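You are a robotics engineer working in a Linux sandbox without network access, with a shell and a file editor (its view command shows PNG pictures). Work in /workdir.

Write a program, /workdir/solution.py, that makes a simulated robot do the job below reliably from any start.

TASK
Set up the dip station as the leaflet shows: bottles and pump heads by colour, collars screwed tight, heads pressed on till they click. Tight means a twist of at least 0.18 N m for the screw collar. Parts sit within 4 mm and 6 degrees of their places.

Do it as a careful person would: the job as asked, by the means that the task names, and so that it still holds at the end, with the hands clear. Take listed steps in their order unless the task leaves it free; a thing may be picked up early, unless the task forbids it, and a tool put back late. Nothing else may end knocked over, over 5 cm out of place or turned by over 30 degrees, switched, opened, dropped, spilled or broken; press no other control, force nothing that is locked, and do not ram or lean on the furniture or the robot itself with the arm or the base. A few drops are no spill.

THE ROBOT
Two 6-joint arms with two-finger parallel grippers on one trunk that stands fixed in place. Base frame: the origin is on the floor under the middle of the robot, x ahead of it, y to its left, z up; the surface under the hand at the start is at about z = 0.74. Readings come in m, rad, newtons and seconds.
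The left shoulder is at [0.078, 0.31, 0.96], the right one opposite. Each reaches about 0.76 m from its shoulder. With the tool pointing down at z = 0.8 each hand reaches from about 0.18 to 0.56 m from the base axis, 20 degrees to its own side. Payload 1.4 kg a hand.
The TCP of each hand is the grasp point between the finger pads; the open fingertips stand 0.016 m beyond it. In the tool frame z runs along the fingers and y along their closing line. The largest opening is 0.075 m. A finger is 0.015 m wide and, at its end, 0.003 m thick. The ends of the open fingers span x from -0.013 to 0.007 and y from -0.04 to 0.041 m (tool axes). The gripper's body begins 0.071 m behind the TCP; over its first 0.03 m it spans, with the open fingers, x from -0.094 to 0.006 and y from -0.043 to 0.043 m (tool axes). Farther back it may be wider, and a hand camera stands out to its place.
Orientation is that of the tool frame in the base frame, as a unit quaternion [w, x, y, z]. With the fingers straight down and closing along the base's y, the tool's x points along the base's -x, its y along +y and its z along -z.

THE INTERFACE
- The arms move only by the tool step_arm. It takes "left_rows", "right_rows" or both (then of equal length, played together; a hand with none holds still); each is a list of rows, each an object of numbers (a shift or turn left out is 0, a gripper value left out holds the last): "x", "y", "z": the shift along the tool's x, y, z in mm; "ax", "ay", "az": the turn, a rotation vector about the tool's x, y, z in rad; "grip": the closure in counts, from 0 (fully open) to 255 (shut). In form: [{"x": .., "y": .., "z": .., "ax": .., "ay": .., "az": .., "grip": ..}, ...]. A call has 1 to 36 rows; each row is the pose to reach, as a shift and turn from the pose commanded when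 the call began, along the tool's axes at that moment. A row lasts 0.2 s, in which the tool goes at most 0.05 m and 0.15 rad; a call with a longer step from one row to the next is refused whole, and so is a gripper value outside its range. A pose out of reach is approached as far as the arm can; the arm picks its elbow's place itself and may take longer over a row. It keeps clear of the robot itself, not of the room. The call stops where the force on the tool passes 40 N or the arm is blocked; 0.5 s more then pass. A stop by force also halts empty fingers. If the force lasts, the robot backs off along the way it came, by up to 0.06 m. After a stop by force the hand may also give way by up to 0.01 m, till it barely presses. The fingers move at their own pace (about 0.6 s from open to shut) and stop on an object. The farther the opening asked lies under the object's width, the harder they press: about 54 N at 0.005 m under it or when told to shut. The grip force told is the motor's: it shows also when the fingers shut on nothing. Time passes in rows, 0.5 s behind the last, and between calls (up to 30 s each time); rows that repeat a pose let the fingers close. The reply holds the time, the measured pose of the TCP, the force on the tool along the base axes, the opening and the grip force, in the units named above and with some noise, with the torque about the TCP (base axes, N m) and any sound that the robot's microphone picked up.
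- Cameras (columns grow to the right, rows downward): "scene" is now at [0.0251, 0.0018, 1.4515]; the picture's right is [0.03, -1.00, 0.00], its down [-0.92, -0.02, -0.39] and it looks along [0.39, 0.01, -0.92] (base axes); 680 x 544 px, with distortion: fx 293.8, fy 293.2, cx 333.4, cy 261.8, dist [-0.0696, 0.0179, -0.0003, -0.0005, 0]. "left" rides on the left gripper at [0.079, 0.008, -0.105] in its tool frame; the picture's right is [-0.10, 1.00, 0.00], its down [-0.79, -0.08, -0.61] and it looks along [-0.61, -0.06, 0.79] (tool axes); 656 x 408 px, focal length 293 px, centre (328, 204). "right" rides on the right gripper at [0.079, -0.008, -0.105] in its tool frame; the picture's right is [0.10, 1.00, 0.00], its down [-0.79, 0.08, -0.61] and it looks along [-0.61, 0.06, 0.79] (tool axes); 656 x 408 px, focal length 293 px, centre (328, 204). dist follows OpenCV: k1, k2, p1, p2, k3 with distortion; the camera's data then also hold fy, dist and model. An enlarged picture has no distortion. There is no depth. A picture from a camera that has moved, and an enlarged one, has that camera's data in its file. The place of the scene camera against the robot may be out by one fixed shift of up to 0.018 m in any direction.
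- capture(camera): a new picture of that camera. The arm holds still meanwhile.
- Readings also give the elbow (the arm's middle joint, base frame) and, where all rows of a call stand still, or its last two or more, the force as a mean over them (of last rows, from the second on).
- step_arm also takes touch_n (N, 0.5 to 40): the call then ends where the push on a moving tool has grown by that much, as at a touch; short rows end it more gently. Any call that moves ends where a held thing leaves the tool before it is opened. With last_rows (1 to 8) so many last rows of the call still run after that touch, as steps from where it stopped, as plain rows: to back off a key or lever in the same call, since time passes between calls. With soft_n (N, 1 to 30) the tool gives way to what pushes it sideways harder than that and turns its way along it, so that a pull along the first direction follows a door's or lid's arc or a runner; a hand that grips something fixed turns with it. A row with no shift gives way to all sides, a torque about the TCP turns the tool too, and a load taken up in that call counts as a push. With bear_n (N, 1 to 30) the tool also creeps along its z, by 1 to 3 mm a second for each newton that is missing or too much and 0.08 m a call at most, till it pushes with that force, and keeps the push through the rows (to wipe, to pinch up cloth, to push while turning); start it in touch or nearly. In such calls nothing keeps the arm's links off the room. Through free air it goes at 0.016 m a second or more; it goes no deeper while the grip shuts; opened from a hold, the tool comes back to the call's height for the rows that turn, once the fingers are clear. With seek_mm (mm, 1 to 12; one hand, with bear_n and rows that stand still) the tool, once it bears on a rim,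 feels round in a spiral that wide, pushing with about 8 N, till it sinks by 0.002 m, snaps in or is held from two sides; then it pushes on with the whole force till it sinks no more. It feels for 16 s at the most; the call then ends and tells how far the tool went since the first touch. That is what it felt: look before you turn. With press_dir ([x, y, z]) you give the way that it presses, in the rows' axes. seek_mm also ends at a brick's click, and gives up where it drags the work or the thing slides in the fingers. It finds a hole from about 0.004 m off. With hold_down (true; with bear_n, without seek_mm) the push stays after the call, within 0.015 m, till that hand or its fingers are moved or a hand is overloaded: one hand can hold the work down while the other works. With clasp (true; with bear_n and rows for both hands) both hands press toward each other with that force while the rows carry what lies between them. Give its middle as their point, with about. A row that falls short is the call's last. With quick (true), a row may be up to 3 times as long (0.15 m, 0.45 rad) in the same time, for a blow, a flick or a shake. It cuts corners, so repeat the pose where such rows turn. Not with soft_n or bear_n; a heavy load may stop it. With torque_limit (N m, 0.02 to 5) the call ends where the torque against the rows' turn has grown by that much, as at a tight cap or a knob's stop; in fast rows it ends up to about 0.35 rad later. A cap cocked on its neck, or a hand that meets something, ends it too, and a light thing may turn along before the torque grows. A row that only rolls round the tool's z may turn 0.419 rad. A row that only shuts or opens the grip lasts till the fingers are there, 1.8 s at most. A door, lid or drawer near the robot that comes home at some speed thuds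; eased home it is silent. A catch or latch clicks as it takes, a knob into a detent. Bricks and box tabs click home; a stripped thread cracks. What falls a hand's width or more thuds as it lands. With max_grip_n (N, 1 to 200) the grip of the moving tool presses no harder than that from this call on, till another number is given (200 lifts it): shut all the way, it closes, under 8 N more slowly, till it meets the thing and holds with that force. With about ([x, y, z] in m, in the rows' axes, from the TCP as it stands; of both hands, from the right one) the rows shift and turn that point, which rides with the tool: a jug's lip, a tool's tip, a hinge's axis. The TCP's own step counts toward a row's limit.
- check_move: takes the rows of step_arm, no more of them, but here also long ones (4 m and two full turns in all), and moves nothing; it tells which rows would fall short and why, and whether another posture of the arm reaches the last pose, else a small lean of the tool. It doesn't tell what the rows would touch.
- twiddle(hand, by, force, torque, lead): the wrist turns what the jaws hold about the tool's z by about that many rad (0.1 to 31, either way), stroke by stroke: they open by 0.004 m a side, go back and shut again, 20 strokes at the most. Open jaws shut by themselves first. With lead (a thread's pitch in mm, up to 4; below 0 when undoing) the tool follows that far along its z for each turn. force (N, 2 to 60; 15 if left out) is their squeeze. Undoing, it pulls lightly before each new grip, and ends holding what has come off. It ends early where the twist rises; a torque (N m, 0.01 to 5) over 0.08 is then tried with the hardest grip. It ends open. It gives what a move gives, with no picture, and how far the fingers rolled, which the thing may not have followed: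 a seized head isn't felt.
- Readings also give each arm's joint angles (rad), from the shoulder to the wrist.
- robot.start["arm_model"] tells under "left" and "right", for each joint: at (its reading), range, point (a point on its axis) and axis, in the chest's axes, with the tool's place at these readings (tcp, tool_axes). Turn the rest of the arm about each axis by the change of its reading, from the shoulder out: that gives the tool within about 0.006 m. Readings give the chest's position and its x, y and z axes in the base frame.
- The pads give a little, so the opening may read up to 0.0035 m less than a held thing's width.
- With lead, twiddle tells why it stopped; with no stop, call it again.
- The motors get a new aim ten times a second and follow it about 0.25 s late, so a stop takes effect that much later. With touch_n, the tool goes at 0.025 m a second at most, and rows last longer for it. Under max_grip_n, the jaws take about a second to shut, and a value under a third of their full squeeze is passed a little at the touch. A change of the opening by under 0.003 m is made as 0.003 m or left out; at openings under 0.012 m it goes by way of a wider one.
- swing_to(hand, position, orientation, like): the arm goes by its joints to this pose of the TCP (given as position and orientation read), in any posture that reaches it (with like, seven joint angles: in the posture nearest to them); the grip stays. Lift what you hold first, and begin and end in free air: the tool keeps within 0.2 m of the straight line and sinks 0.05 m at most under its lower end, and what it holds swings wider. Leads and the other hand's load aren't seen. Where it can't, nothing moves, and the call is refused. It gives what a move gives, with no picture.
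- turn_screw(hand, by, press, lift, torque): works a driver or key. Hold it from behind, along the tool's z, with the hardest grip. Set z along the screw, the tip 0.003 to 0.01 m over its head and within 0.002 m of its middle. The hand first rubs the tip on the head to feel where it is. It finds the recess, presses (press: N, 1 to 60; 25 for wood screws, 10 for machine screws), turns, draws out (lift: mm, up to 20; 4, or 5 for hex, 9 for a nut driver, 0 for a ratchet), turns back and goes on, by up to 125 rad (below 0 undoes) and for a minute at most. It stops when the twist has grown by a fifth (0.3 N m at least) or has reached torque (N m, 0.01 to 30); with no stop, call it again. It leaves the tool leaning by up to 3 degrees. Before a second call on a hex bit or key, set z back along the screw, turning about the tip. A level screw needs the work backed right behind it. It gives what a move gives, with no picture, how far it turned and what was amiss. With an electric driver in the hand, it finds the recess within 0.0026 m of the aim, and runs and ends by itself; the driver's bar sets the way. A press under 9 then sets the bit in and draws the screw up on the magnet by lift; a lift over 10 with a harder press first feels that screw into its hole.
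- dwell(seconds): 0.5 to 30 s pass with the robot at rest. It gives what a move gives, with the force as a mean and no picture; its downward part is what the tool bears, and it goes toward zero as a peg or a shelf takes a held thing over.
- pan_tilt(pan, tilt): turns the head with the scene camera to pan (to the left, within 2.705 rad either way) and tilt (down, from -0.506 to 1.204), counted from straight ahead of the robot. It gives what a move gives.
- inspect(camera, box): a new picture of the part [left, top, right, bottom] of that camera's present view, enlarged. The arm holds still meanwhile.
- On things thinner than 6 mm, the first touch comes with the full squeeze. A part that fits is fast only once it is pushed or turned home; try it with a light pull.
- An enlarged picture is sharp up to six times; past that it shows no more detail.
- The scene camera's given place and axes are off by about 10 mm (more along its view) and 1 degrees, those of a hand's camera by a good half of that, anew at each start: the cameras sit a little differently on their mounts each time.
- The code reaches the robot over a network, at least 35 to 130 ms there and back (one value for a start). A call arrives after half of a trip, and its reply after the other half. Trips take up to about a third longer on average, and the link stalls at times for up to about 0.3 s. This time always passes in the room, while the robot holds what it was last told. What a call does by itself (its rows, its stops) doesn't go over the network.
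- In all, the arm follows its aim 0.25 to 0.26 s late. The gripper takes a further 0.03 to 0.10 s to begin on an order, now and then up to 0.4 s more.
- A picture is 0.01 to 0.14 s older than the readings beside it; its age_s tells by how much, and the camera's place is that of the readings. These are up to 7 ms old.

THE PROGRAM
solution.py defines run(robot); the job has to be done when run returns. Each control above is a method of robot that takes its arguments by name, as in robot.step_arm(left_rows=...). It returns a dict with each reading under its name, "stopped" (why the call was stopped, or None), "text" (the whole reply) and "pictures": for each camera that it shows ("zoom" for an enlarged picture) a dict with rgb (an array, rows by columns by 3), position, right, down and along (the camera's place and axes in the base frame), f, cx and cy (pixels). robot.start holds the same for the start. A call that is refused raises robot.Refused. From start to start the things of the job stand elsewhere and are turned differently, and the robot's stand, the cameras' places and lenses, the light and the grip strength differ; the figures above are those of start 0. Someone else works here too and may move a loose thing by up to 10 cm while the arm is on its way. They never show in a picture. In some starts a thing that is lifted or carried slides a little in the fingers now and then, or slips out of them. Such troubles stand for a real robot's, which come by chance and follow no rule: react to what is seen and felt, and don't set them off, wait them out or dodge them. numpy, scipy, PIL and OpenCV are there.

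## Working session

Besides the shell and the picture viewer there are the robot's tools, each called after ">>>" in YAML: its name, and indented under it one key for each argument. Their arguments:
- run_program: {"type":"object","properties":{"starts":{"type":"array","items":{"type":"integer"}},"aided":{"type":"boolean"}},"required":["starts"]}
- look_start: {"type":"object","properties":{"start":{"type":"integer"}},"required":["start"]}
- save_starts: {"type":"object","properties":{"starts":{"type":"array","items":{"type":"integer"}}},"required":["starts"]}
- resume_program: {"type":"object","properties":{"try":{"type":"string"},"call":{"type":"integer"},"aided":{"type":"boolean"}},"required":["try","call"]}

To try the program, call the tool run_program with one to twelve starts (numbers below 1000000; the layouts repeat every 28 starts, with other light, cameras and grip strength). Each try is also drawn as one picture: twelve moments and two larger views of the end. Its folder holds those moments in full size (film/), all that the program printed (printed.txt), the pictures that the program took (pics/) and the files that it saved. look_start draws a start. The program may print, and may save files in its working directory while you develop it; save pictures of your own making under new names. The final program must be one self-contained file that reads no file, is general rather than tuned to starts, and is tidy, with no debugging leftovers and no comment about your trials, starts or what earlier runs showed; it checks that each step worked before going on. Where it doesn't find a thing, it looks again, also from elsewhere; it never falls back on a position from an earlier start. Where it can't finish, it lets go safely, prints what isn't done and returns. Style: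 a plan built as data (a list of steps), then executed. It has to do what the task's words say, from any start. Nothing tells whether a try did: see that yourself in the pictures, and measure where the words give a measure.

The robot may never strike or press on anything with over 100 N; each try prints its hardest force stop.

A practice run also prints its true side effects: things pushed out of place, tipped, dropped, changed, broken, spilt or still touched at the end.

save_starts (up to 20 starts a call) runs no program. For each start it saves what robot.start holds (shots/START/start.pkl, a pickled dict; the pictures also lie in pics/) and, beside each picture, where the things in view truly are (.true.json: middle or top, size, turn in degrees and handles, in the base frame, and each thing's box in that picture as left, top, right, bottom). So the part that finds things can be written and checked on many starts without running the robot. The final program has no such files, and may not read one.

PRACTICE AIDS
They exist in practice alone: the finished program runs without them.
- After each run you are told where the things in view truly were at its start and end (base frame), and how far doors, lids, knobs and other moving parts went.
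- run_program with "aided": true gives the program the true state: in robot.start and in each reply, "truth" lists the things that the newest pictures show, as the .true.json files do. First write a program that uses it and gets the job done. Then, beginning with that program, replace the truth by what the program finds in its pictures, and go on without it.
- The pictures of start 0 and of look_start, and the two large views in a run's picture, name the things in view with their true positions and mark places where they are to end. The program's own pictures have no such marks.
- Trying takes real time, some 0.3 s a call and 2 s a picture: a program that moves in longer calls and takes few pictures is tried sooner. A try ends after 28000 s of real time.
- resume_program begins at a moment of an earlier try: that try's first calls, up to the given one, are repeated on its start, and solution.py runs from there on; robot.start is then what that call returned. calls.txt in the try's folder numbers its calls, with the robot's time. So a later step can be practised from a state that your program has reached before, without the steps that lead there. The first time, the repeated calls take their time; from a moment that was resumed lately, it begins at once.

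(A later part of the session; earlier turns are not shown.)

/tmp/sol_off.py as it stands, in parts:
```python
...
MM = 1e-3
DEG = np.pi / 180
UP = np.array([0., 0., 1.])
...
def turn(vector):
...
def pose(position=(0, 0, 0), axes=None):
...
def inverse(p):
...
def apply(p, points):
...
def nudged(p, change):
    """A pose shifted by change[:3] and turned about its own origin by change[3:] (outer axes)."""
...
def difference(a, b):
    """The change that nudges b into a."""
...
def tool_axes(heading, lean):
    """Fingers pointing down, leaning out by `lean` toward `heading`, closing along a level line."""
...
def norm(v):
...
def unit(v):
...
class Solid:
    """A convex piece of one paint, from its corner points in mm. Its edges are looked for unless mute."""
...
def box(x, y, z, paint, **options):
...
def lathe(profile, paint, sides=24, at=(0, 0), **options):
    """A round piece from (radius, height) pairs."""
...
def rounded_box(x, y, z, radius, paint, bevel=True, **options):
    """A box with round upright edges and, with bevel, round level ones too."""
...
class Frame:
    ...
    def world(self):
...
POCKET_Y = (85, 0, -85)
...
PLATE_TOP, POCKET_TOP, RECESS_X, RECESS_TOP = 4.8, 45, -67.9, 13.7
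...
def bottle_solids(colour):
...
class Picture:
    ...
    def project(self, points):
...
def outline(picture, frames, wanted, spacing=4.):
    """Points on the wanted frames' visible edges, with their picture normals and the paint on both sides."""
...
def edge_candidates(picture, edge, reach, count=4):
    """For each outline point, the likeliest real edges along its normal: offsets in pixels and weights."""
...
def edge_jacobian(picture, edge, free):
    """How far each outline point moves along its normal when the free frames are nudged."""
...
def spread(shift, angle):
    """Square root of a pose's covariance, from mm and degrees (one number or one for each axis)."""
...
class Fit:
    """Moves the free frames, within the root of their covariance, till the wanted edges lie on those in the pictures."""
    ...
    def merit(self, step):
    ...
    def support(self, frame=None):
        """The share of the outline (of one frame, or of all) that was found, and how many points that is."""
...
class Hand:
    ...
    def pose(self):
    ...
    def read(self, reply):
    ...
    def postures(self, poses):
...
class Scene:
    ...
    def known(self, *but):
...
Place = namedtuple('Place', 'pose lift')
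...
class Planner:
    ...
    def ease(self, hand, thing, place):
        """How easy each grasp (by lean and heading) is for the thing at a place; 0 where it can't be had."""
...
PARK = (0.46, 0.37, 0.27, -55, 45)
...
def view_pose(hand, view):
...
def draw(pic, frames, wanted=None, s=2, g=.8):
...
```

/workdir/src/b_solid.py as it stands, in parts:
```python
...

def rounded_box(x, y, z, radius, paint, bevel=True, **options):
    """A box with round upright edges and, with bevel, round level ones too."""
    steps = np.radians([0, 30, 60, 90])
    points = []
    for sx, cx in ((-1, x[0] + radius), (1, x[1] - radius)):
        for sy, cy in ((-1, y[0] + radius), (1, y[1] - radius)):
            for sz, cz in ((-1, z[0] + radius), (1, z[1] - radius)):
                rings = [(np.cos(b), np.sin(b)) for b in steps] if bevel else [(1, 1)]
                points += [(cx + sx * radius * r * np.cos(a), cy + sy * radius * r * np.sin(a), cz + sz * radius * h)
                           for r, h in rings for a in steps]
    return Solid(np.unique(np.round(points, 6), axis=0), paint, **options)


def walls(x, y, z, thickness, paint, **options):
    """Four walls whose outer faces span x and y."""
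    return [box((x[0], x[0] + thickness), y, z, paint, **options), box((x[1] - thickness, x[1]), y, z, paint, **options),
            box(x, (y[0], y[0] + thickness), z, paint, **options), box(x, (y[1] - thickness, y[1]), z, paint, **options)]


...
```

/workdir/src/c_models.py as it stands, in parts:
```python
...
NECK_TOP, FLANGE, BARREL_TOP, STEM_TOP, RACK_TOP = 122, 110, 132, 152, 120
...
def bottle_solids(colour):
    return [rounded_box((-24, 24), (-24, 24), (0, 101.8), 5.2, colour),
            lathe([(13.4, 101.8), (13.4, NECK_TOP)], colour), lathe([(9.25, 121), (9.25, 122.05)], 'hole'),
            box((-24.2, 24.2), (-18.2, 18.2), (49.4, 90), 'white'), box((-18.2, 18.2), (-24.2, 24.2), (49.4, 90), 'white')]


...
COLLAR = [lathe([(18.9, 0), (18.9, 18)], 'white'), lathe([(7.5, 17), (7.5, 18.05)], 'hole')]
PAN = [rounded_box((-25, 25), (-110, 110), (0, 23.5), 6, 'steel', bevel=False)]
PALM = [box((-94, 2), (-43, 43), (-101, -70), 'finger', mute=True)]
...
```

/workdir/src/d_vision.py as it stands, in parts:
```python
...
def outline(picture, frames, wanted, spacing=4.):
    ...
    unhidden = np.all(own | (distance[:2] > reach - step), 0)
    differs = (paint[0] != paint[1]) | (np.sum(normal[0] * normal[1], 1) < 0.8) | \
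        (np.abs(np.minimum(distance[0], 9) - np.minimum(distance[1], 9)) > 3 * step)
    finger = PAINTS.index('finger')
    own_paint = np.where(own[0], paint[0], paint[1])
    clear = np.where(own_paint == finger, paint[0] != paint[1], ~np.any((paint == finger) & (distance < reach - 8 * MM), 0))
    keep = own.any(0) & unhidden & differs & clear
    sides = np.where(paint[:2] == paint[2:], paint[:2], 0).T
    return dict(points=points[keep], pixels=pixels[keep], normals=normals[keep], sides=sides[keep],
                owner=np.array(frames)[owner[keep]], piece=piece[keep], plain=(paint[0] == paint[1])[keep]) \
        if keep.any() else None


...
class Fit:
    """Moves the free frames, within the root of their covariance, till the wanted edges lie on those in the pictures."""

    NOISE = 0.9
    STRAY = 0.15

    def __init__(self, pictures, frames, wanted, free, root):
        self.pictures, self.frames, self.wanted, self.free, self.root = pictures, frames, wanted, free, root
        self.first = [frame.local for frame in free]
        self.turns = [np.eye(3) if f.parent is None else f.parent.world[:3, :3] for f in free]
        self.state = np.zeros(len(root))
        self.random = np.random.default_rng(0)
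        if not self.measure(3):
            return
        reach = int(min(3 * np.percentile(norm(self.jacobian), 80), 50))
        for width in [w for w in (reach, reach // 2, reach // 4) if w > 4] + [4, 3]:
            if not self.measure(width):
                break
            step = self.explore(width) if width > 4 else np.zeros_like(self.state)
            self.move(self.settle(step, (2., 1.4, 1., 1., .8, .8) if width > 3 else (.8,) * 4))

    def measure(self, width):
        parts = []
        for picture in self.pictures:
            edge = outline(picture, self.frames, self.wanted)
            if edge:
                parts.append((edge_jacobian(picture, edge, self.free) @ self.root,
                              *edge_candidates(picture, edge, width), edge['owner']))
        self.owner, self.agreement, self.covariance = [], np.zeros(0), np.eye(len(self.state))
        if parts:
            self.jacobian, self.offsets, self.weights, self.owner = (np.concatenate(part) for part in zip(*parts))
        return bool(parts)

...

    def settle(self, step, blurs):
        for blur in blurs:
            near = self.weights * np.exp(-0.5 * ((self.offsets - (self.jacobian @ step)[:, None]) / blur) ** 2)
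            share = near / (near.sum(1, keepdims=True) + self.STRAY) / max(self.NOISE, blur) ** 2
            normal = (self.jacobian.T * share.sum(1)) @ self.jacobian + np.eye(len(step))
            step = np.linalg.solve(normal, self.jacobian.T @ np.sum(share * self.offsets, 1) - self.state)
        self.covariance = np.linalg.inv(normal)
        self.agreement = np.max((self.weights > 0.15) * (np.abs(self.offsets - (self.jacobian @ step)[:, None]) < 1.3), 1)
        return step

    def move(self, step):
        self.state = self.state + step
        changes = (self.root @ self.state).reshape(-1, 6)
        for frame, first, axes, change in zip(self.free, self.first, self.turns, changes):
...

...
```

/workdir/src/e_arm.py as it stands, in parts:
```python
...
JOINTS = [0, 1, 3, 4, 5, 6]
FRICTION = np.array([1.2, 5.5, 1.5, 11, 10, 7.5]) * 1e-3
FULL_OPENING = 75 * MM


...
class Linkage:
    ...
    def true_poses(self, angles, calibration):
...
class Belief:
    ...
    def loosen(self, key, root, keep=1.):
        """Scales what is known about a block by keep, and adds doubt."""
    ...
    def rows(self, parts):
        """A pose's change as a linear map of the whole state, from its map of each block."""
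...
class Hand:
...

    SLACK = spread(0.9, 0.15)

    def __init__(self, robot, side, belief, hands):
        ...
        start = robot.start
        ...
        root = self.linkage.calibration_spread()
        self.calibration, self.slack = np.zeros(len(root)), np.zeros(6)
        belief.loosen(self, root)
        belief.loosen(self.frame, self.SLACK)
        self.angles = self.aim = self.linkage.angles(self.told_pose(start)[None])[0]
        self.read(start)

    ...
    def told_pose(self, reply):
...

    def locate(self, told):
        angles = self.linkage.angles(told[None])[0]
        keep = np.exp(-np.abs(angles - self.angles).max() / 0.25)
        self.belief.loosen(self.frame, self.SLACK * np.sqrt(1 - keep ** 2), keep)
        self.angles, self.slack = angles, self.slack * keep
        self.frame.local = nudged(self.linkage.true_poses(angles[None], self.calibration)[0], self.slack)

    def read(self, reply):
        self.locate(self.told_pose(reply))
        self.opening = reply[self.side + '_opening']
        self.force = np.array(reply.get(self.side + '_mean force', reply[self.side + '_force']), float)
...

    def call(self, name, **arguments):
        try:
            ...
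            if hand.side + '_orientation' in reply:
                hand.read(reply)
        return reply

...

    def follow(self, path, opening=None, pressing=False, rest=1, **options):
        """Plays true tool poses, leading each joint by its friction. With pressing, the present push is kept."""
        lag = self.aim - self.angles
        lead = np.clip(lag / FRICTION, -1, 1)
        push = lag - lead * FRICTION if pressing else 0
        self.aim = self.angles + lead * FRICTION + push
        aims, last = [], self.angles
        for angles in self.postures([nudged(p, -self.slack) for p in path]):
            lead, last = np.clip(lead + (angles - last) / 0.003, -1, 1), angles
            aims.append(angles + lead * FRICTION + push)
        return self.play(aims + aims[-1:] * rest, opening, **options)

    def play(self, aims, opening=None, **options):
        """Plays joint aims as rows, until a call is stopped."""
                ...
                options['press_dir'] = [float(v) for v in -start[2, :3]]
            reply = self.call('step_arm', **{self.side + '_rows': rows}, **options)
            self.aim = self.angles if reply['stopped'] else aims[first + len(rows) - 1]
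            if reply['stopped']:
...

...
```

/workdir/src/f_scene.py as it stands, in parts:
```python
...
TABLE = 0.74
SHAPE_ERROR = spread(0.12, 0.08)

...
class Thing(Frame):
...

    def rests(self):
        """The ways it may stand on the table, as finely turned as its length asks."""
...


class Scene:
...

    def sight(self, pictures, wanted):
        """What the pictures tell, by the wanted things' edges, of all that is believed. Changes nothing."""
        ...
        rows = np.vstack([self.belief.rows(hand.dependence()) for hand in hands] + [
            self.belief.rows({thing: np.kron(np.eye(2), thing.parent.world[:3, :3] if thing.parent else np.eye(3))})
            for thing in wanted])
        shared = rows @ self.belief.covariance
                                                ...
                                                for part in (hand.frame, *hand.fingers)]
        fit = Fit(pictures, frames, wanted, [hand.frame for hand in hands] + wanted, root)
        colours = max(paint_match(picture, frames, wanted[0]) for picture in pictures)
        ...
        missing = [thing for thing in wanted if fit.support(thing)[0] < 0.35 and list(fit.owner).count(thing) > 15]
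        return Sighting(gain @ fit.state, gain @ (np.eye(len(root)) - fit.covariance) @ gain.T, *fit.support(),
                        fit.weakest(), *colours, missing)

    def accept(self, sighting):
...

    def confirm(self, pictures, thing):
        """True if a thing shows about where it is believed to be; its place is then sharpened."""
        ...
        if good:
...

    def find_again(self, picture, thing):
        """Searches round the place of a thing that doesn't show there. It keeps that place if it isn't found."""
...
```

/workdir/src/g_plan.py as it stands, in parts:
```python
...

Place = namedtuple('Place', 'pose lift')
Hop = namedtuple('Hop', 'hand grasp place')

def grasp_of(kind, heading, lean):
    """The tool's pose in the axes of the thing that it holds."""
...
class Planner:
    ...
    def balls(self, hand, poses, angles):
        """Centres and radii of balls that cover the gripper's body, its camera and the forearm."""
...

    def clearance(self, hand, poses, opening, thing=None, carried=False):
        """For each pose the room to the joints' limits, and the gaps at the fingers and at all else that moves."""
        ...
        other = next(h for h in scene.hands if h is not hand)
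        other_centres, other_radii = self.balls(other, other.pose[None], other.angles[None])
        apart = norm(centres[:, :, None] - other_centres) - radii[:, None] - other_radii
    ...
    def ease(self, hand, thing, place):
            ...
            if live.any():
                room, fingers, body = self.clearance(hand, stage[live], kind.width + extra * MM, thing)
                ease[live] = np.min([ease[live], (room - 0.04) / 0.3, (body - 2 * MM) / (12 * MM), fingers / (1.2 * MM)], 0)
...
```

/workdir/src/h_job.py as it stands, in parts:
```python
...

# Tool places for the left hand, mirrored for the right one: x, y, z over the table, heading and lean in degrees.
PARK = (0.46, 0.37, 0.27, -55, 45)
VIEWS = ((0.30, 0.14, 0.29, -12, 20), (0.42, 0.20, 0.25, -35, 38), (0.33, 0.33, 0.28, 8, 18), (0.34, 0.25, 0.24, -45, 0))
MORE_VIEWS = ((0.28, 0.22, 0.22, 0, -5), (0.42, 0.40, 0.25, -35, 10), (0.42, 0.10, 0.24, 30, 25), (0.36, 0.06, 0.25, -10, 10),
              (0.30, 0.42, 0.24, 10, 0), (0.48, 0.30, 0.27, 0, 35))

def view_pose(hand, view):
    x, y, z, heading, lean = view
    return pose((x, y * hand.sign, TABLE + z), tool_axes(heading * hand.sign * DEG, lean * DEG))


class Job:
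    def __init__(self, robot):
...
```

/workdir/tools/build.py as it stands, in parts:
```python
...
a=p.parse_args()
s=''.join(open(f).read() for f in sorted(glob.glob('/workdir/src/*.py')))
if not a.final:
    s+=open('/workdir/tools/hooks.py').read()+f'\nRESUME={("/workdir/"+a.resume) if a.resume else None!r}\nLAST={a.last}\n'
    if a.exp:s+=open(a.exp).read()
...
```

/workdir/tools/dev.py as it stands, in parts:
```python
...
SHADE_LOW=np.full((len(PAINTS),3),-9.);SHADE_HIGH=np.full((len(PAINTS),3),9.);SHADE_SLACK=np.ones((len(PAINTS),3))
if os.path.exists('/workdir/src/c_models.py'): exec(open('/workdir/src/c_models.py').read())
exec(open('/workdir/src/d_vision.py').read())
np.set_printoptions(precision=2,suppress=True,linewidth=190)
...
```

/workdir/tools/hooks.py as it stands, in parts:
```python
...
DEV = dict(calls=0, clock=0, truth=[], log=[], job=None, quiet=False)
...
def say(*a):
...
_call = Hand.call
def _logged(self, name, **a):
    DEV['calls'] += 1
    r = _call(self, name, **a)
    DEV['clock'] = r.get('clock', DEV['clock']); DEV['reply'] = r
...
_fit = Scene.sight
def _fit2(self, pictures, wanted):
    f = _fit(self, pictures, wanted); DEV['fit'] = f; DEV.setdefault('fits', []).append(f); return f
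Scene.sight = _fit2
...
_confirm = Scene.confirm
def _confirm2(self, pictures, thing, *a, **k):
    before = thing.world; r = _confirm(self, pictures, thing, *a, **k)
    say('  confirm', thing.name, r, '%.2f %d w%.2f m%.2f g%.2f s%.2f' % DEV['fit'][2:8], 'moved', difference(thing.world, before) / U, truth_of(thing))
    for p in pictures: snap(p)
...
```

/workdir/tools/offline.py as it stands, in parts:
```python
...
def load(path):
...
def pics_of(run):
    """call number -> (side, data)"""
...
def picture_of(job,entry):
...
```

```bash
cd /workdir && cat > tools/shape.py <<'E'
exec(open('/workdir/tools/offline.py').read())
_init=Solid.__init__
def _i2(s,points,*a,**k):_init(s,points,*a,**k);s.given=np.asarray(points,float)*MM
Solid.__init__=_i2
def refine(views,build,par,free,rounds=5,doubt=(2,1.5)):
    """views: list of callables -> (picture, frames, thing); pose free in each picture"""
    poses={}
    for r in range(rounds):
        S=build(par);maps=[]
        for k in free:
            T=build({**par,k:par[k]+.01});maps.append([np.linalg.lstsq(np.c_[a.given,np.ones(len(a.given))],(b.given-a.given)/.01,rcond=None)[0] for a,b in zip(S,T)])
        H=np.eye(len(free))/1.5**2;g=np.zeros(len(free));sup=[]
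        for i,v in enumerate(views):
            p,frames,t=v();t.solids=S;t.local=poses.get(i,t.local)
            f=Fit([p],frames,[t],[t],spread(*doubt)*(1 if r<2 else .5));poses[i]=t.local;sup.append(f.support()[0])
            e=outline(p,frames,[t]);J=edge_jacobian(p,e,[t]);W=max(4,int(1.5*MM*p.f/norm(t.position-p.frame.position)))
            o,w=edge_candidates(p,e,W);blur=W/3*(1 if r<2 else .6)
            near=w*np.exp(-.5*(o/blur)**2);sh=near/(near.sum(1,keepdims=True)+.1)
            loc=np.c_[apply(inverse(t.world),e['points']),np.ones(len(J))]
            K=np.array([np.sum(J[:,:3]*(np.einsum('ni,nij->nj',loc,np.array(m)[e['piece']])@t.world[:3,:3].T),1) for m in maps]).T
            A=np.c_[J,K];N=(A.T*sh.sum(1))@A/2;b=A.T@(sh*o).sum(1)/2;N[:6,:6]+=np.linalg.inv(spread(5,5)**2)
            X=N[6:,:6]@np.linalg.inv(N[:6,:6]);H+=N[6:,6:]-X@N[:6,6:];g+=b[6:]-X@b[:6]
        d=np.linalg.solve(H,g)
        for k,x in zip(free,d):par[k]+=x*1.3
        print(r,' '.join('%.2f'%s for s in sup),{k:round(float(par[k]),2) for k in free})
    print('sd',dict(zip(free,np.sqrt(np.diag(np.linalg.inv(H))).round(2).tolist())))
    ims=[]
    for i,v in enumerate(views):
        p,frames,t=v();t.solids=S;t.local=poses[i];im=draw(p,frames,[t],g=.6)
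        px=(p.size-1-p.project(apply(t.world,t.skin))[0])*2;lo=np.maximum(px.min(0)-20,0).astype(int);hi=(px.max(0)+20).astype(int)
        im=im[lo[1]:hi[1],lo[0]:hi[0]];ims.append(cv2.resize(im,None,fx=700/len(im),fy=700/len(im),interpolation=cv2.INTER_AREA))
    return ims
def view_of(run,ck,call,get):
    def v():
        job=load(f'{run}/ck_{ck:04d}.pkl');sc=job.scene;t=get(sc)
        hand,p=picture_of(job,pics_of(run)[call])
        return p,[sc.table]+sc.known()+[x for h in job.hands if h is not hand for x in(h.frame,*h.fingers)],t
    return v
E
cat > /tmp/a.py <<'E'
exec(open('/workdir/tools/shape.py').read())
R='/workdir/runs/010_start0';y=lambda sc:sc.bottles['yellow']
V=[view_of(R,*a,y) for a in((69,69),(69,71),(69,74),(93,88),(93,89),(100,98),(100,100))]
def build(p):
    g=type('P',(),p);c='yellow';w=g.w
    return [rounded_box((-w,w),(-w,w),(0,g.bh),g.br,c),lathe([(g.nr,g.bh),(g.nr,122)],c),lathe([(g.ni,121),(g.ni,122.05)],'hole'),
          box((-w-.2,w+.2),(-g.lw,g.lw),(g.l0,g.l1),'white'),box((-g.lw,g.lw),(-w-.2,w+.2),(g.l0,g.l1),'white')]
par=dict(w=23.3,bh=101.8,br=5.2,nr=13,ni=9.1,lw=17.7,l0=49.4,l1=90)
ims=refine(V,build,par,list(par),7,(3,2))
cv2.imwrite('/workdir/view/a.jpg',np.hstack(ims))
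E
python /tmp/a.py
```

```text
0 0.74 0.95 0.74 0.67 0.69 0.93 0.85 {'w': 23.67, 'bh': 102.37, 'br': 5.21, 'nr': 13.15, 'ni': 9.04, 'lw': 17.97, 'l0': 50.62, 'l1': 90.78}
1 0.92 0.93 0.77 0.64 0.80 0.94 0.91 {'w': 23.77, 'bh': 102.18, 'br': 5.26, 'nr': 13.19, 'ni': 9.1, 'lw': 17.99, 'l0': 50.13, 'l1': 90.56}
2 0.92 0.96 0.77 0.69 0.80 0.93 0.92 {'w': 23.81, 'bh': 102.16, 'br': 5.27, 'nr': 13.24, 'ni': 9.11, 'lw': 18.05, 'l0': 50.0, 'l1': 90.5}
3 0.92 0.94 0.77 0.68 0.80 0.93 0.91 {'w': 23.83, 'bh': 102.15, 'br': 5.28, 'nr': 13.26, 'ni': 9.1, 'lw': 18.05, 'l0': 49.98, 'l1': 90.5}
4 0.93 0.95 0.77 0.68 0.81 0.92 0.92 {'w': 23.83, 'bh': 102.15, 'br': 5.28, 'nr': 13.24, 'ni': 9.12, 'lw': 18.06, 'l0': 49.94, 'l1': 90.49}
5 0.93 0.95 0.78 0.68 0.80 0.93 0.92 {'w': 23.83, 'bh': 102.15, 'br': 5.27, 'nr': 13.26, 'ni': 9.11, 'lw': 18.06, 'l0': 49.94, 'l1': 90.49}
6 0.93 0.95 0.77 0.68 0.79 0.93 0.92 {'w': 23.83, 'bh': 102.15, 'br': 5.27, 'nr': 13.26, 'ni': 9.12, 'lw': 18.05, 'l0': 49.95, 'l1': 90.49}
sd {'w': 0.07, 'bh': 0.09, 'br': 0.1, 'nr': 0.06, 'ni': 0.09, 'lw': 0.06, 'l0': 0.17, 'l1': 0.11}
```

View /workdir/view/a.jpg

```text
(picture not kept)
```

```bash
cd /workdir && cat > /tmp/a.py <<'E'
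exec(open('/workdir/tools/shape.py').read())
R='/workdir/runs/010_start0';y=lambda sc:sc.bottles['yellow']
V=[view_of(R,*a,y) for a in((69,69),(69,71),(69,74),(93,78),(93,88),(93,89),(93,81),(100,100))]
def build(p):
    g=type('P',(),p);c='yellow';w=g.w
    return [rounded_box((-w,w),(-w,w),(60,g.bh),g.br,c),lathe([(g.nr,g.bh),(g.nr,122)],c),lathe([(g.ni,121),(g.ni,122.05)],'hole'),
          box((-w-.2,w+.2),(-g.lw,g.lw),(g.l0,g.l1),'white'),box((-g.lw,g.lw),(-w-.2,w+.2),(g.l0,g.l1),'white')]
def rb(w,z0,z1,r,r0,r1):
    st=np.radians([0,30,60,90]);P=[]
    for sx in(-1,1):
      for sy in(-1,1):
        for z,s,q in((z0,1,r0),(z1,-1,r1)):
          for b in st:
            rr=r-q*(1-np.cos(b))*min(1,(r-.05)/q);P+=[(sx*(w-r+rr*np.cos(a)),sy*(w-r+rr*np.sin(a)),z+s*q*(1-np.sin(b))) for a in st]
    return Solid(P,'yellow')
for r0 in(.5,2,3.5):
  def build2(p):
    S=build(p);S[0]=rb(p['w'],0,p['bh'],p['br'],r0,5);return S
  par=dict(w=23.9,bh=102,br=5.2,nr=13.3,ni=9.1,lw=18.05,l0=50,l1=90.4)
  ims=refine(V,build2,par,list(par),3,(3,2))
  if r0==2:cv2.imwrite('/workdir/view/a.jpg',np.hstack(ims[2:7]))
E
python /tmp/a.py
```

```text
0 0.93 0.94 0.77 0.70 0.69 0.81 0.40 0.92 {'w': 23.82, 'bh': 102.15, 'br': 5.41, 'nr': 13.17, 'ni': 9.12, 'lw': 17.97, 'l0': 49.96, 'l1': 90.66}
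1 0.92 0.95 0.77 0.77 0.71 0.72 0.40 0.91 {'w': 23.84, 'bh': 102.1, 'br': 5.48, 'nr': 13.2, 'ni': 9.14, 'lw': 18.0, 'l0': 49.8, 'l1': 90.57}
2 0.92 0.94 0.78 0.78 0.71 0.71 0.39 0.90 {'w': 23.8, 'bh': 102.15, 'br': 5.46, 'nr': 13.23, 'ni': 9.1, 'lw': 17.98, 'l0': 49.9, 'l1': 90.63}
sd {'w': 0.08, 'bh': 0.08, 'br': 0.17, 'nr': 0.06, 'ni': 0.09, 'lw': 0.05, 'l0': 0.14, 'l1': 0.09}
0 0.93 0.93 0.78 0.69 0.68 0.80 0.40 0.92 {'w': 23.95, 'bh': 102.05, 'br': 5.48, 'nr': 13.25, 'ni': 9.18, 'lw': 18.07, 'l0': 49.58, 'l1': 90.49}
1 0.91 0.93 0.78 0.69 0.70 0.79 0.39 0.94 {'w': 23.97, 'bh': 101.97, 'br': 5.51, 'nr': 13.27, 'ni': 9.19, 'lw': 18.11, 'l0': 49.4, 'l1': 90.38}
2 0.93 0.93 0.77 0.69 0.69 0.79 0.40 0.92 {'w': 23.99, 'bh': 101.97, 'br': 5.5, 'nr': 13.33, 'ni': 9.18, 'lw': 18.14, 'l0': 49.33, 'l1': 90.36}
sd {'w': 0.08, 'bh': 0.08, 'br': 0.17, 'nr': 0.06, 'ni': 0.09, 'lw': 0.05, 'l0': 0.15, 'l1': 0.1}
0 0.93 0.93 0.79 0.67 0.67 0.81 0.40 0.92 {'w': 23.95, 'bh': 102.06, 'br': 5.48, 'nr': 13.25, 'ni': 9.18, 'lw': 18.06, 'l0': 49.62, 'l1': 90.5}
1 0.89 0.93 0.78 0.67 0.68 0.79 0.38 0.92 {'w': 23.92, 'bh': 102.03, 'br': 5.5, 'nr': 13.24, 'ni': 9.16, 'lw': 18.08, 'l0': 49.59, 'l1': 90.46}
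2 0.91 0.93 0.77 0.67 0.69 0.79 0.39 0.92 {'w': 23.94, 'bh': 102.03, 'br': 5.51, 'nr': 13.29, 'ni': 9.17, 'lw': 18.09, 'l0': 49.57, 'l1': 90.46}
sd {'w': 0.08, 'bh': 0.08, 'br': 0.17, 'nr': 0.06, 'ni': 0.09, 'lw': 0.05, 'l0': 0.15, 'l1': 0.1}
```

View /workdir/view/a.jpg

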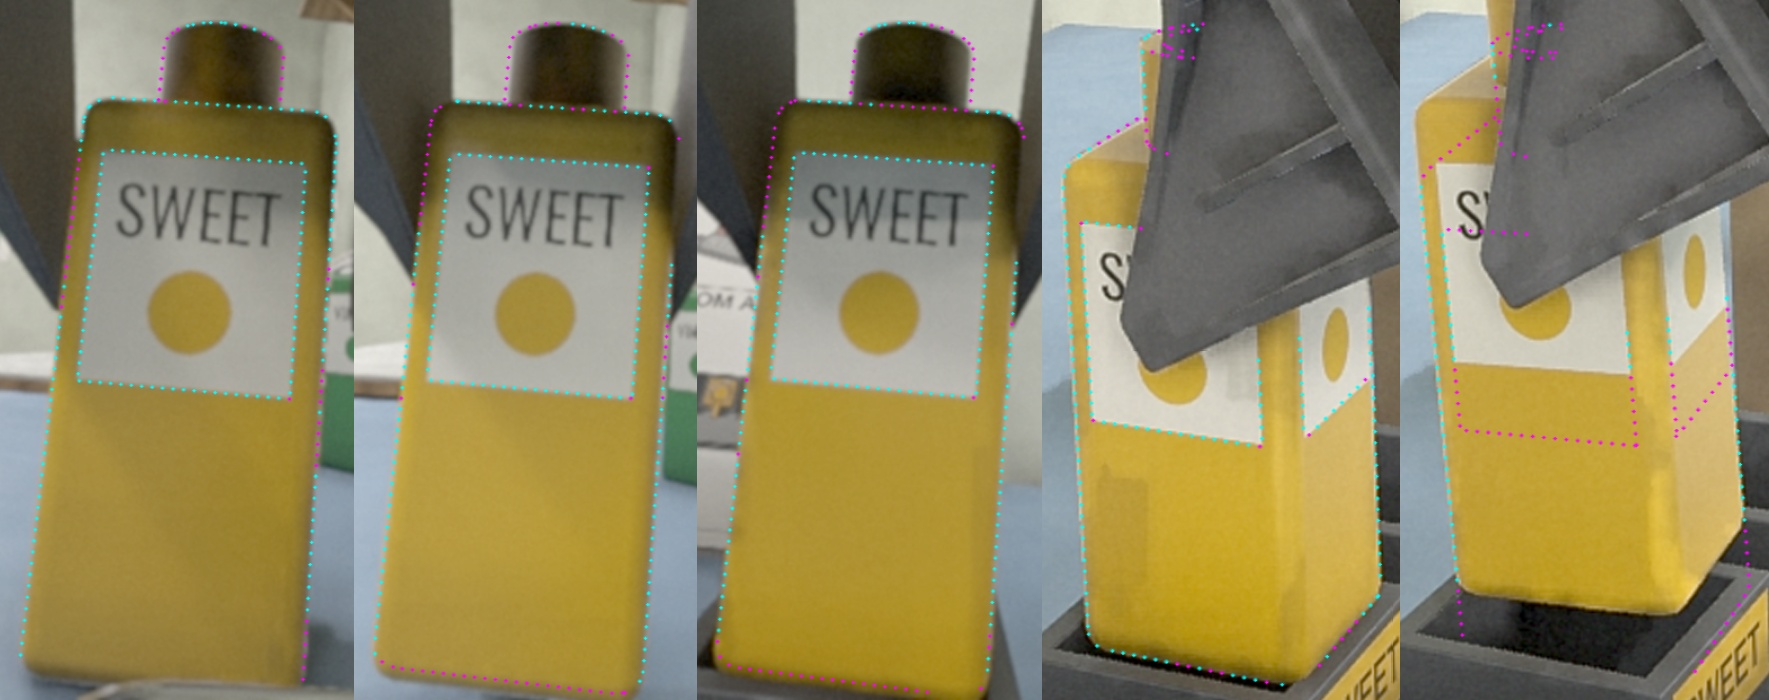

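```bash
cd /workdir && cat > /tmp/a.py <<'E'
exec(open('/workdir/tools/shape.py').read())
R='/workdir/runs/010_start0';y=lambda sc:sc.bottles['yellow']
p,frames,t=view_of(R,93,88,y)();b=t.local
t.solids=bottle_solids('yellow')
ims=[]
for tilt in(-2,0,2,4,6):
  for dz in(0,-3):
    c=pose(UP*.07)
    t.local=b;w=t.world
    # tilt about tool y through label height
    q=b@c;q=nudged(q,np.r_[turn([0,60*DEG,0])@[0,0,0]+dz*MM*unit(q[:3,3]-t.parent.local[:3,3]*0-p.frame.local[:3,3]),0,tilt*DEG,0]);t.local=q@inverse(c)
    f=Fit([p],frames,[t],[t],spread(1,.7))
    f.state*=0
    print(tilt,dz,difference(t.world,w)/U,'%.2f %d'%f.support(),'%.1f'%f.merit(np.zeros(6)))
    if dz and tilt in(0,4,6,-2):ims.append(draw(p,frames,[t],s=2,g=.6)[130:,430:870])
cv2.imwrite('/workdir/view/a.jpg',np.hstack(ims))
E
python /tmp/a.py
```

```text
-2 0 [ 0.9 -0.2 -0.3  0.3 -1.6 -1.1] 0.62 191 -94.0
-2 -3 [ 0.7 -0.3 -0.4  0.2 -1.5 -1.3] 0.62 194 -95.2
0 0 [ 0.5 -0.3 -0.4  0.2 -1.3 -1.2] 0.64 197 -95.2
0 -3 [ 0.3 -0.3 -0.4  0.2 -1.2 -1.3] 0.67 205 -92.9
2 0 [ 0.1 -0.3 -0.4  0.2 -1.  -1.3] 0.66 202 -93.6
2 -3 [-0.9 -0.1 -2.  -0.2  1.4  0.2] 0.58 177 -96.1
4 0 [-1.1 -0.1 -2.1 -0.2  1.6  0.2] 0.59 179 -94.9
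4 -3 [-1.4 -0.2 -2.1 -0.2  1.8  0.1] 0.60 180 -97.1
6 0 [-1.7 -0.2 -2.2 -0.3  2.   0.1] 0.58 175 -100.0
6 -3 [-2.2 -0.3 -2.3 -0.3  2.4 -0. ] 0.60 179 -97.0
```

View /workdir/view/a.jpg

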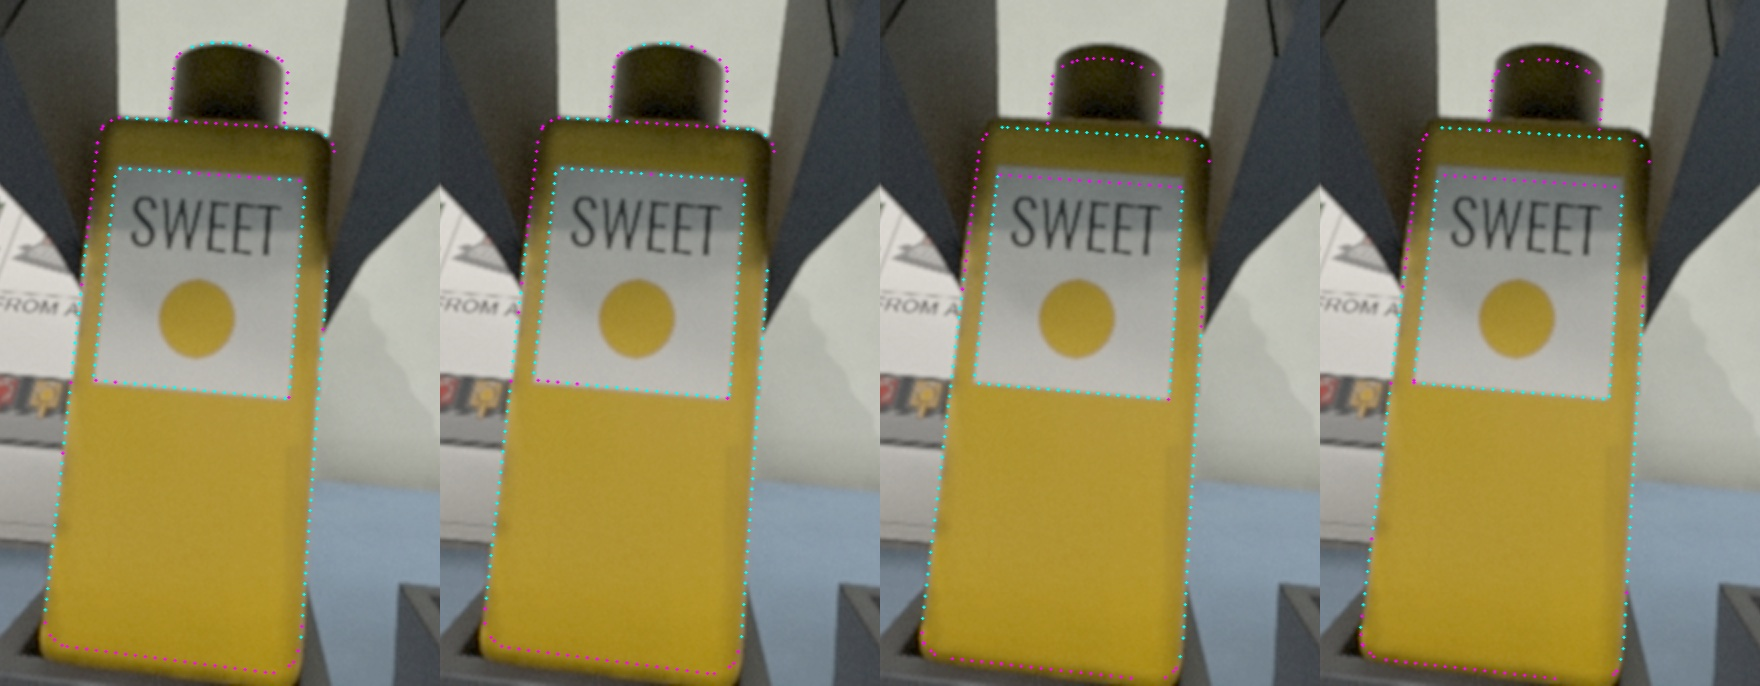

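```bash
cd /workdir && cat > /tmp/a.py <<'E'
exec(open('/workdir/tools/offline.py').read())
job=load('/workdir/runs/010_start0/ck_0100.pkl');sc=job.scene;pl=job.planner
np.set_printoptions(precision=2)
for c in('red','green'):
  t=sc.bottles[c]
  for h in job.hands:
    other=job.other(h);keep=other.pose,other.angles
    other.frame.local=view_pose(other,PARK);other.angles=other.postures([other.pose])[0]
    for name,pl_ in(('here',Place(t.world,.03)),('goal',Place(sc.station.world@pose(np.array([0,POCKET_Y[job.order.index(c)],PLATE_TOP])*MM),.044))):
        e=pl.ease(h,t,pl_);print(c,h.side,name,[(k,e[:,k]) for k in range(4) if e[:,k].any()])
    other.frame.local,other.angles=keep
print([h.linkage.base for h in job.hands],job.hands[0].linkage.lengths,job.hands[0].linkage.wrist,job.hands[0].linkage.limits)
E
python /tmp/a.py
```

```text
red left here [(3, array([0.  , 0.  , 0.  , 0.  , 0.62, 0.97, 0.96, 0.94, 0.  ]))]
red left goal [(0, array([0.  , 0.  , 0.  , 0.2 , 0.94, 0.92, 0.89, 0.87, 0.  ]))]
red right here []
red right goal [(0, array([0.  , 0.  , 0.  , 0.  , 0.  , 0.  , 0.56, 0.84, 0.  ]))]
green left here [(0, array([0.  , 0.  , 0.  , 0.37, 0.9 , 0.89, 0.86, 0.83, 0.  ])), (3, array([0.  , 0.  , 0.  , 0.  , 0.25, 0.62, 0.82, 0.4 , 0.  ]))]
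green left goal [(0, array([0.  , 0.  , 0.  , 0.  , 0.  , 0.  , 0.38, 0.77, 0.  ]))]
green right here []
green right goal [(0, array([0.  , 0.  , 0.  , 0.49, 0.94, 0.91, 0.89, 0.86, 0.  ]))]
[array([0.06, 0.3 , 0.96]), array([ 0.06, -0.3 ,  0.96])] [0.02 0.26 0.25 0.07] [-0.04 -0.   -0.17] [[-3.02 -1.54 -0.2  -1.3  -1.54 -2.06]
 [ 2.58  2.06  2.81  1.78  1.54  2.06]]
```

```bash
cd /workdir && python - <<'E'
import re
def sub(f,a,b,n=1):
    s=open(f).read();assert s.count(a)>=1,(f,a);open(f,'w').write(s.replace(a,b) if n==0 else s.replace(a,b,n))
# ---- arm: backlash
f='src/e_arm.py'
sub(f,"FRICTION = np.array([1.2, 5.5, 1.5, 11, 10, 7.5]) * 1e-3\n","FRICTION = np.array([1.2, 5.5, 1.5, 11, 10, 7.5]) * 1e-3\nBACKLASH = np.array([2.7, 1.6, 1, 1, 2.5, 1]) * 1e-3\n")
sub(f,"    SLACK = spread(0.9, 0.15)\n","    SLACK, JOLT = spread(1, 0.2), spread(0.6, 0.1)\n")
sub(f,"        self.calibration, self.slack = np.zeros(len(root)), np.zeros(6)\n","        self.calibration, self.slack, self.backlash = np.zeros(len(root)), np.zeros(6), np.zeros(6)\n")
sub(f,"        self.angles = self.aim = self.linkage.angles(self.told_pose(start)[None])[0]\n","        self.angles = self.readings = self.aim = self.linkage.angles(self.told_pose(start)[None])[0]\n")
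sub(f,'''    def locate(self, told):
        angles = self.linkage.angles(told[None])[0]
        keep = np.exp(-np.abs(angles - self.angles).max() / 0.25)
        self.belief.loosen(self.frame, self.SLACK * np.sqrt(1 - keep ** 2), keep)
        self.angles, self.slack = angles, self.slack * keep
        self.frame.local = nudged(self.linkage.true_poses(angles[None], self.calibration)[0], self.slack)

    def read(self, reply):
        self.locate(self.told_pose(reply))
''','''    def locate(self, told, aims=()):
        """Takes in a reading of the tool's pose, reached by way of these joint aims."""
        readings, way = self.linkage.angles(told[None])[0], [self.readings]
        for aim in aims:
            way.append(np.clip(way[-1], aim - FRICTION, aim + FRICTION))
        way = [self.readings, *np.where(np.abs(way - way[-1]) < 0.008, readings, way)[1:], readings]
        for step in np.diff(way, axis=0):
            self.backlash = np.clip(self.backlash - step, -BACKLASH, BACKLASH)
        moved = np.abs(way - self.readings).max()
        keep = np.exp(-moved / 0.25)
        self.belief.loosen(self.frame, self.SLACK * np.sqrt(1 - keep ** 2) + self.JOLT * min(moved / 0.006, 1) * keep, keep)
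        self.readings, self.angles, self.slack = readings, readings + self.backlash, self.slack * keep
        self.frame.local = nudged(self.linkage.true_poses(self.angles[None], self.calibration)[0], self.slack)

    def read(self, reply, aims=()):
        self.locate(self.told_pose(reply), aims)
''')
sub(f,"    def call(self, name, **arguments):","    def call(self, name, aims=(), **arguments):")
sub(f,"                hand.read(reply)\n        return reply","                hand.read(reply, aims if hand is self and not reply['stopped'] else ())\n        return reply")
sub(f,'''        lag = self.aim - self.angles
        lead = np.clip(lag / FRICTION, -1, 1)
        push = lag - lead * FRICTION if pressing else 0
        self.aim = self.angles + lead * FRICTION + push
        aims, last = [], self.angles
        for angles in self.postures([nudged(p, -self.slack) for p in path]):
            lead, last = np.clip(lead + (angles - last) / 0.003, -1, 1), angles
            aims.append(angles + lead * FRICTION + push)
''','''        lag, band = self.aim - self.angles, FRICTION + BACKLASH
        lead = np.clip(lag / band, -1, 1)
        push = lag - lead * band if pressing else 0
        aims, last = [], self.angles
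        for angles in self.postures([nudged(p, -self.slack) for p in path]):
            lead, last = np.clip(lead + (angles - last) / 0.003, -1, 1), angles
            aims.append(angles + lead * band + push)
''')
sub(f,"            reply = self.call('step_arm', **{self.side + '_rows': rows}, **options)\n            self.aim = self.angles if","            reply = self.call('step_arm', aims[first:first + 36], **{self.side + '_rows': rows}, **options)\n            self.aim = self.readings if")
sub('tools/hooks.py',"def _logged(self, name, **a):","def _logged(self, name, aims=(), **a):")
sub('tools/hooks.py',"_call(self, name, **a)","_call(self, name, aims, **a)")
E
grep -n "self.aim = self.angles + lead" src/e_arm.py; sed -n 1,12p runs/010_start0/log.txt >/dev/null
```

```text
(no output)
```

```bash
cd /workdir && cat > tools/ed.py <<'E'
def sub(f,a,b,n=1):
    f='/workdir/'+f;s=open(f).read();assert s.count(a)>=1,(f,a);open(f,'w').write(s.replace(a,b) if n==0 else s.replace(a,b,n))
def cut(f,a,b,new):
    """replace from a up to (not including) b"""
    f='/workdir/'+f;s=open(f).read();i=s.index(a);j=s.index(b,i+1) if b else len(s);open(f,'w').write(s[:i]+new+s[j:])
E
python - <<'E'
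exec(open('/workdir/tools/ed.py').read())
f='src/e_arm.py'
cut(f,"    def follow(self","    def play(",'''    def follow(self, path, opening=None, rest=1, **options):
        """Plays true tool poses, leading each joint by its friction and backlash. What load or push there is stays."""
        band = FRICTION + BACKLASH
        lead = np.clip((self.aim - self.angles) / band, -1, 1)
        self.aim, aims, last = self.angles + lead * band, [], self.angles
        for angles in self.postures([nudged(p, -self.slack) for p in path]):
            lead, last = np.clip(lead + (angles - last) / 0.003, -1, 1), angles
            aims.append(angles + lead * band)
        return self.play(aims + aims[-1:] * rest, opening, **options)

''')
sub(f,"self.aim = self.readings if reply['stopped'] else","self.aim = self.readings if reply['stopped'] or 'bear_n' in options else")
# ---- vision: tempering
f='src/d_vision.py'
sub(f,'''            self.move(self.settle(step, (2., 1.4, 1., 1., .8, .8) if width > 3 else (.8,) * 4))
''','''            self.move(self.settle(step, (2., 1.4, 1., 1., .8, .8)) if width > 3 else self.finish())
''')
sub(f,'''                parts.append((edge_jacobian(picture, edge, self.free) @ self.root,
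                              *edge_candidates(picture, edge, width), edge['owner']))
''','''                parts.append((edge_jacobian(picture, edge, self.free) @ self.root,
                              *edge_candidates(picture, edge, width), edge['owner'], edge['trust']))
''')
sub(f,"self.jacobian, self.offsets, self.weights, self.owner = (","self.jacobian, self.offsets, self.weights, self.owner, self.trust = (")
cut(f,"    def settle(self, step, blurs)","    def move(",'''    def solve(self, step, blur, trust=1.):
        """The step that best meets the edges near those of the given step, and its information matrix."""
        near = self.weights * np.exp(-0.5 * ((self.offsets - (self.jacobian @ step)[:, None]) / blur) ** 2)
        share = near * np.reshape(trust, (-1, 1)) / (near.sum(1, keepdims=True) + self.STRAY) / blur ** 2
        normal = (self.jacobian.T * share.sum(1)) @ self.jacobian + np.eye(len(step))
        return np.linalg.solve(normal, self.jacobian.T @ np.sum(share * self.offsets, 1) - self.state), normal

    def settle(self, step, blurs):
        for blur in blurs:
            step, _ = self.solve(step, blur)
        return step

    def finish(self):
        """The last step, in which the points of one solid count for less: gloss and shadow shift whole edges."""
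        step = self.settle(np.zeros_like(self.state), (.9,) * 3)
        self.agreement = np.max((self.weights > 0.15) * (np.abs(self.offsets - (self.jacobian @ step)[:, None]) < 1.4), 1)
        step, normal = self.solve(step, .9, self.trust)
        self.covariance = np.linalg.inv(normal)
        return step

''')
sub(f,"    NOISE = 0.9\n","")
sub(f,'''    return dict(points=points[keep], pixels=pixels[keep], normals=normals[keep], sides=sides[keep],
                owner=np.array(frames)[owner[keep]], piece=piece[keep], plain=(paint[0] == paint[1])[keep]) \\
        if keep.any() else None
''','''    if not keep.any():
        return None
    solid = (100 * owner + piece)[keep]
    return dict(points=points[keep], pixels=pixels[keep], normals=normals[keep], sides=sides[keep], piece=piece[keep],
                owner=np.array(frames)[owner[keep]], plain=(paint[0] == paint[1])[keep], trust=np.bincount(solid)[solid] ** -.5)
''')
sub(f,"(2., 1.4, 1., 1., .8, .8)","(2., 1.4, 1., 1., .9, .9)")
# ---- models
f='src/c_models.py'
sub(f,"rounded_box((-24, 24), (-24, 24), (0, 101.8), 5.2, colour)","rounded_box((-24, 24), (-24, 24), (0, 102), 5.4, colour, bevels=(1, 5))")
sub(f,"lathe([(13.4, 101.8), (13.4, NECK_TOP)], colour), lathe([(9.25, 121), (9.25, 122.05)], 'hole')","lathe([(13.3, 102), (13.3, NECK_TOP)], colour), lathe([(9.2, 121), (9.2, 122.05)], 'hole')")
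sub(f,"box((-24.2, 24.2), (-18.2, 18.2), (49.4, 90), 'white'), box((-18.2, 18.2), (-24.2, 24.2), (49.4, 90), 'white')","box((-24.2, 24.2), (-18.1, 18.1), (49.6, 90.4), 'white'), box((-18.1, 18.1), (-24.2, 24.2), (49.6, 90.4), 'white')")
sub(f,"6, 'steel', bevel=False)","6, 'steel')")
cut('src/b_solid.py',"def rounded_box","def walls",'''def rounded_box(x, y, z, radius, paint, bevels=(0, 0)):
    """A box with round upright edges, whose lower and upper edges are rounded by the bevels."""
    steps = np.radians([0, 30, 60, 90])
    rings = [(radius - bevel * (1 - np.cos(a)), level + inward * bevel * (1 - np.sin(a)))
             for level, inward, bevel in zip(z, (1, -1), bevels) for a in steps]
    points = [(cx + sx * r * np.cos(a), cy + sy * r * np.sin(a), height) for r, height in rings for a in steps
              for sx, cx in ((-1, x[0] + radius), (1, x[1] - radius)) for sy, cy in ((-1, y[0] + radius), (1, y[1] - radius))]
    return Solid(np.unique(np.round(points, 6), axis=0), paint)


''')
# ---- scene
f='src/f_scene.py'
sub(f,"SHAPE_ERROR = spread(0.12, 0.08)","SHAPE_ERROR = spread(0.15, 0.1)")
sub(f,'''    def rests(self):''','''    def in_grip(self, shift, swing):
        """A spread in tool axes: between the pads a thing may slide, swing about their line and, if round, spin."""
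        lever = self.local[:3, :3] @ UP * -self.kind.height
        root = np.c_[spread((shift, .3, shift), (.4, swing, .4)), np.r_[0, 0, 0, self.local[:3, 2]]][:, :7]
        root[:, 6] *= (self.kind.period == 360) * 3 * swing * DEG
        root[:3] += np.cross(root[3:].T, lever).T
        return root

    def rests(self):''')
sub(f,"root = np.c_[spread((shift, .3, shift), (.4, swing, .4)), np.r_[0, 0, 0, self.local[:3, 2]]][:, :7]\n        root[:, 6] *= (self.kind.period == 360) * 3 * swing * DEG\n",
 "spin = self.local[:3, 2] * (self.kind.period == 360) * 3 * swing * DEG\n        root = np.c_[spread((shift, .3, shift), (.4, swing, .4)), np.r_[0, 0, 0, spin]]\n")
cut(f,"    def confirm(self","    def find_again",'''    def confirm(self, pictures, thing, wider, *beside):
        """True if a thing shows about where it is believed to be, or within a wider spread; its place is then sharpened."""
        sighting, covariance = self.sight(pictures, [thing, *beside]), self.belief.covariance.copy()
        self.belief.loosen(thing, wider)
        farther = self.sight(pictures, [thing, *beside])
        if farther.share + farther.weakest > sighting.share + sighting.weakest + 0.12:
            sighting = farther
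        else:
            self.belief.covariance = covariance
        good = sighting.share > 0.45 and sighting.count >= 12 and sighting.match > 0.6
        if good:
            self.accept(sighting)
        return good

''')
sub(f,"self.belief.rows({thing: np.kron(np.eye(2), thing.parent.world[:3, :3] if thing.parent else np.eye(3))})\n            for thing in wanted])","self.belief.rows({thing: np.kron(np.eye(2), thing.parent.world[:3, :3] if thing.parent else np.eye(3))})\n            for thing in wanted[::-1]])")
sub(f,"[hand.frame for hand in hands] + wanted, root)","[hand.frame for hand in hands] + wanted[::-1], root)")
sub(f,"def sight(self, pictures, wanted):","def sight(self, pictures, wanted, chief=None):")
sub(f,"*fit.support(),\n","*fit.support(chief),\n")
sub(f,"self.sight(pictures, [thing, *beside])","self.sight(pictures, [thing, *beside], thing)",0)
sub('tools/hooks.py',"def _fit2(self, pictures, wanted):\n    f = _fit(self, pictures, wanted)","def _fit2(self, *a):\n    f = _fit(self, *a)")
sub('tools/hooks.py',"before = thing.world; r = _confirm(self, pictures, thing, *a, **k)\n    say('  confirm', thing.name, r, '%.2f %d w%.2f m%.2f g%.2f s%.2f' % DEV['fit'][2:8],",
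 "before = thing.world; DEV['fits'] = []; r = _confirm(self, pictures, thing, *a, **k); A, B = DEV['fits']\n    say('  confirm', thing.name, r, '%.2f %d w%.2f m%.2f' % A[2:6], 'WIDE' if DEV['accepted'] is B else 'wide', '%.2f %d w%.2f m%.2f' % B[2:6],")
# ---- planner
f='src/g_plan.py'
sub(f,"Place = namedtuple","# Tool places for the left hand, mirrored for the right one: x, y, z over the table, heading and lean in degrees.\nPARK = (0.46, 0.37, 0.27, -55, 45)\n\nPlace = namedtuple")
sub(f,"def grasp_of(",'''def view_pose(hand, view):
    x, y, z, heading, lean = view
    return pose((x, y * hand.sign, TABLE + z), tool_axes(heading * hand.sign * DEG, lean * DEG))


def grasp_of(''')
sub(f,"other_centres, other_radii = self.balls(other, other.pose[None], other.angles[None])","other_pose = view_pose(other, PARK) if parked else other.pose\n        other_centres, other_radii = self.balls(other, other_pose[None], other.postures([other_pose]))")
sub(f,"thing=None, carried=False):","thing=None, carried=False, parked=False):")
sub(f,"kind.width + extra * MM, thing)","kind.width + extra * MM, thing, parked=True)")
f='src/h_job.py'
cut(f,"# Tool places for","VIEWS =","")
cut(f,"def view_pose","class Job","")
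E
sed -n 1,14p src/h_job.py
```

```text
# ---------------------------------------------------------------- the job

VIEWS = ((0.30, 0.14, 0.29, -12, 20), (0.42, 0.20, 0.25, -35, 38), (0.33, 0.33, 0.28, 8, 18), (0.34, 0.25, 0.24, -45, 0))
MORE_VIEWS = ((0.28, 0.22, 0.22, 0, -5), (0.42, 0.40, 0.25, -35, 10), (0.42, 0.10, 0.24, 30, 25), (0.36, 0.06, 0.25, -10, 10),
              (0.30, 0.42, 0.24, 10, 0), (0.48, 0.30, 0.27, 0, 35))


class Job:
    def __init__(self, robot):
        self.scene = Scene(robot)
        self.planner = Planner(self.scene)
        self.hands = self.scene.hands
```

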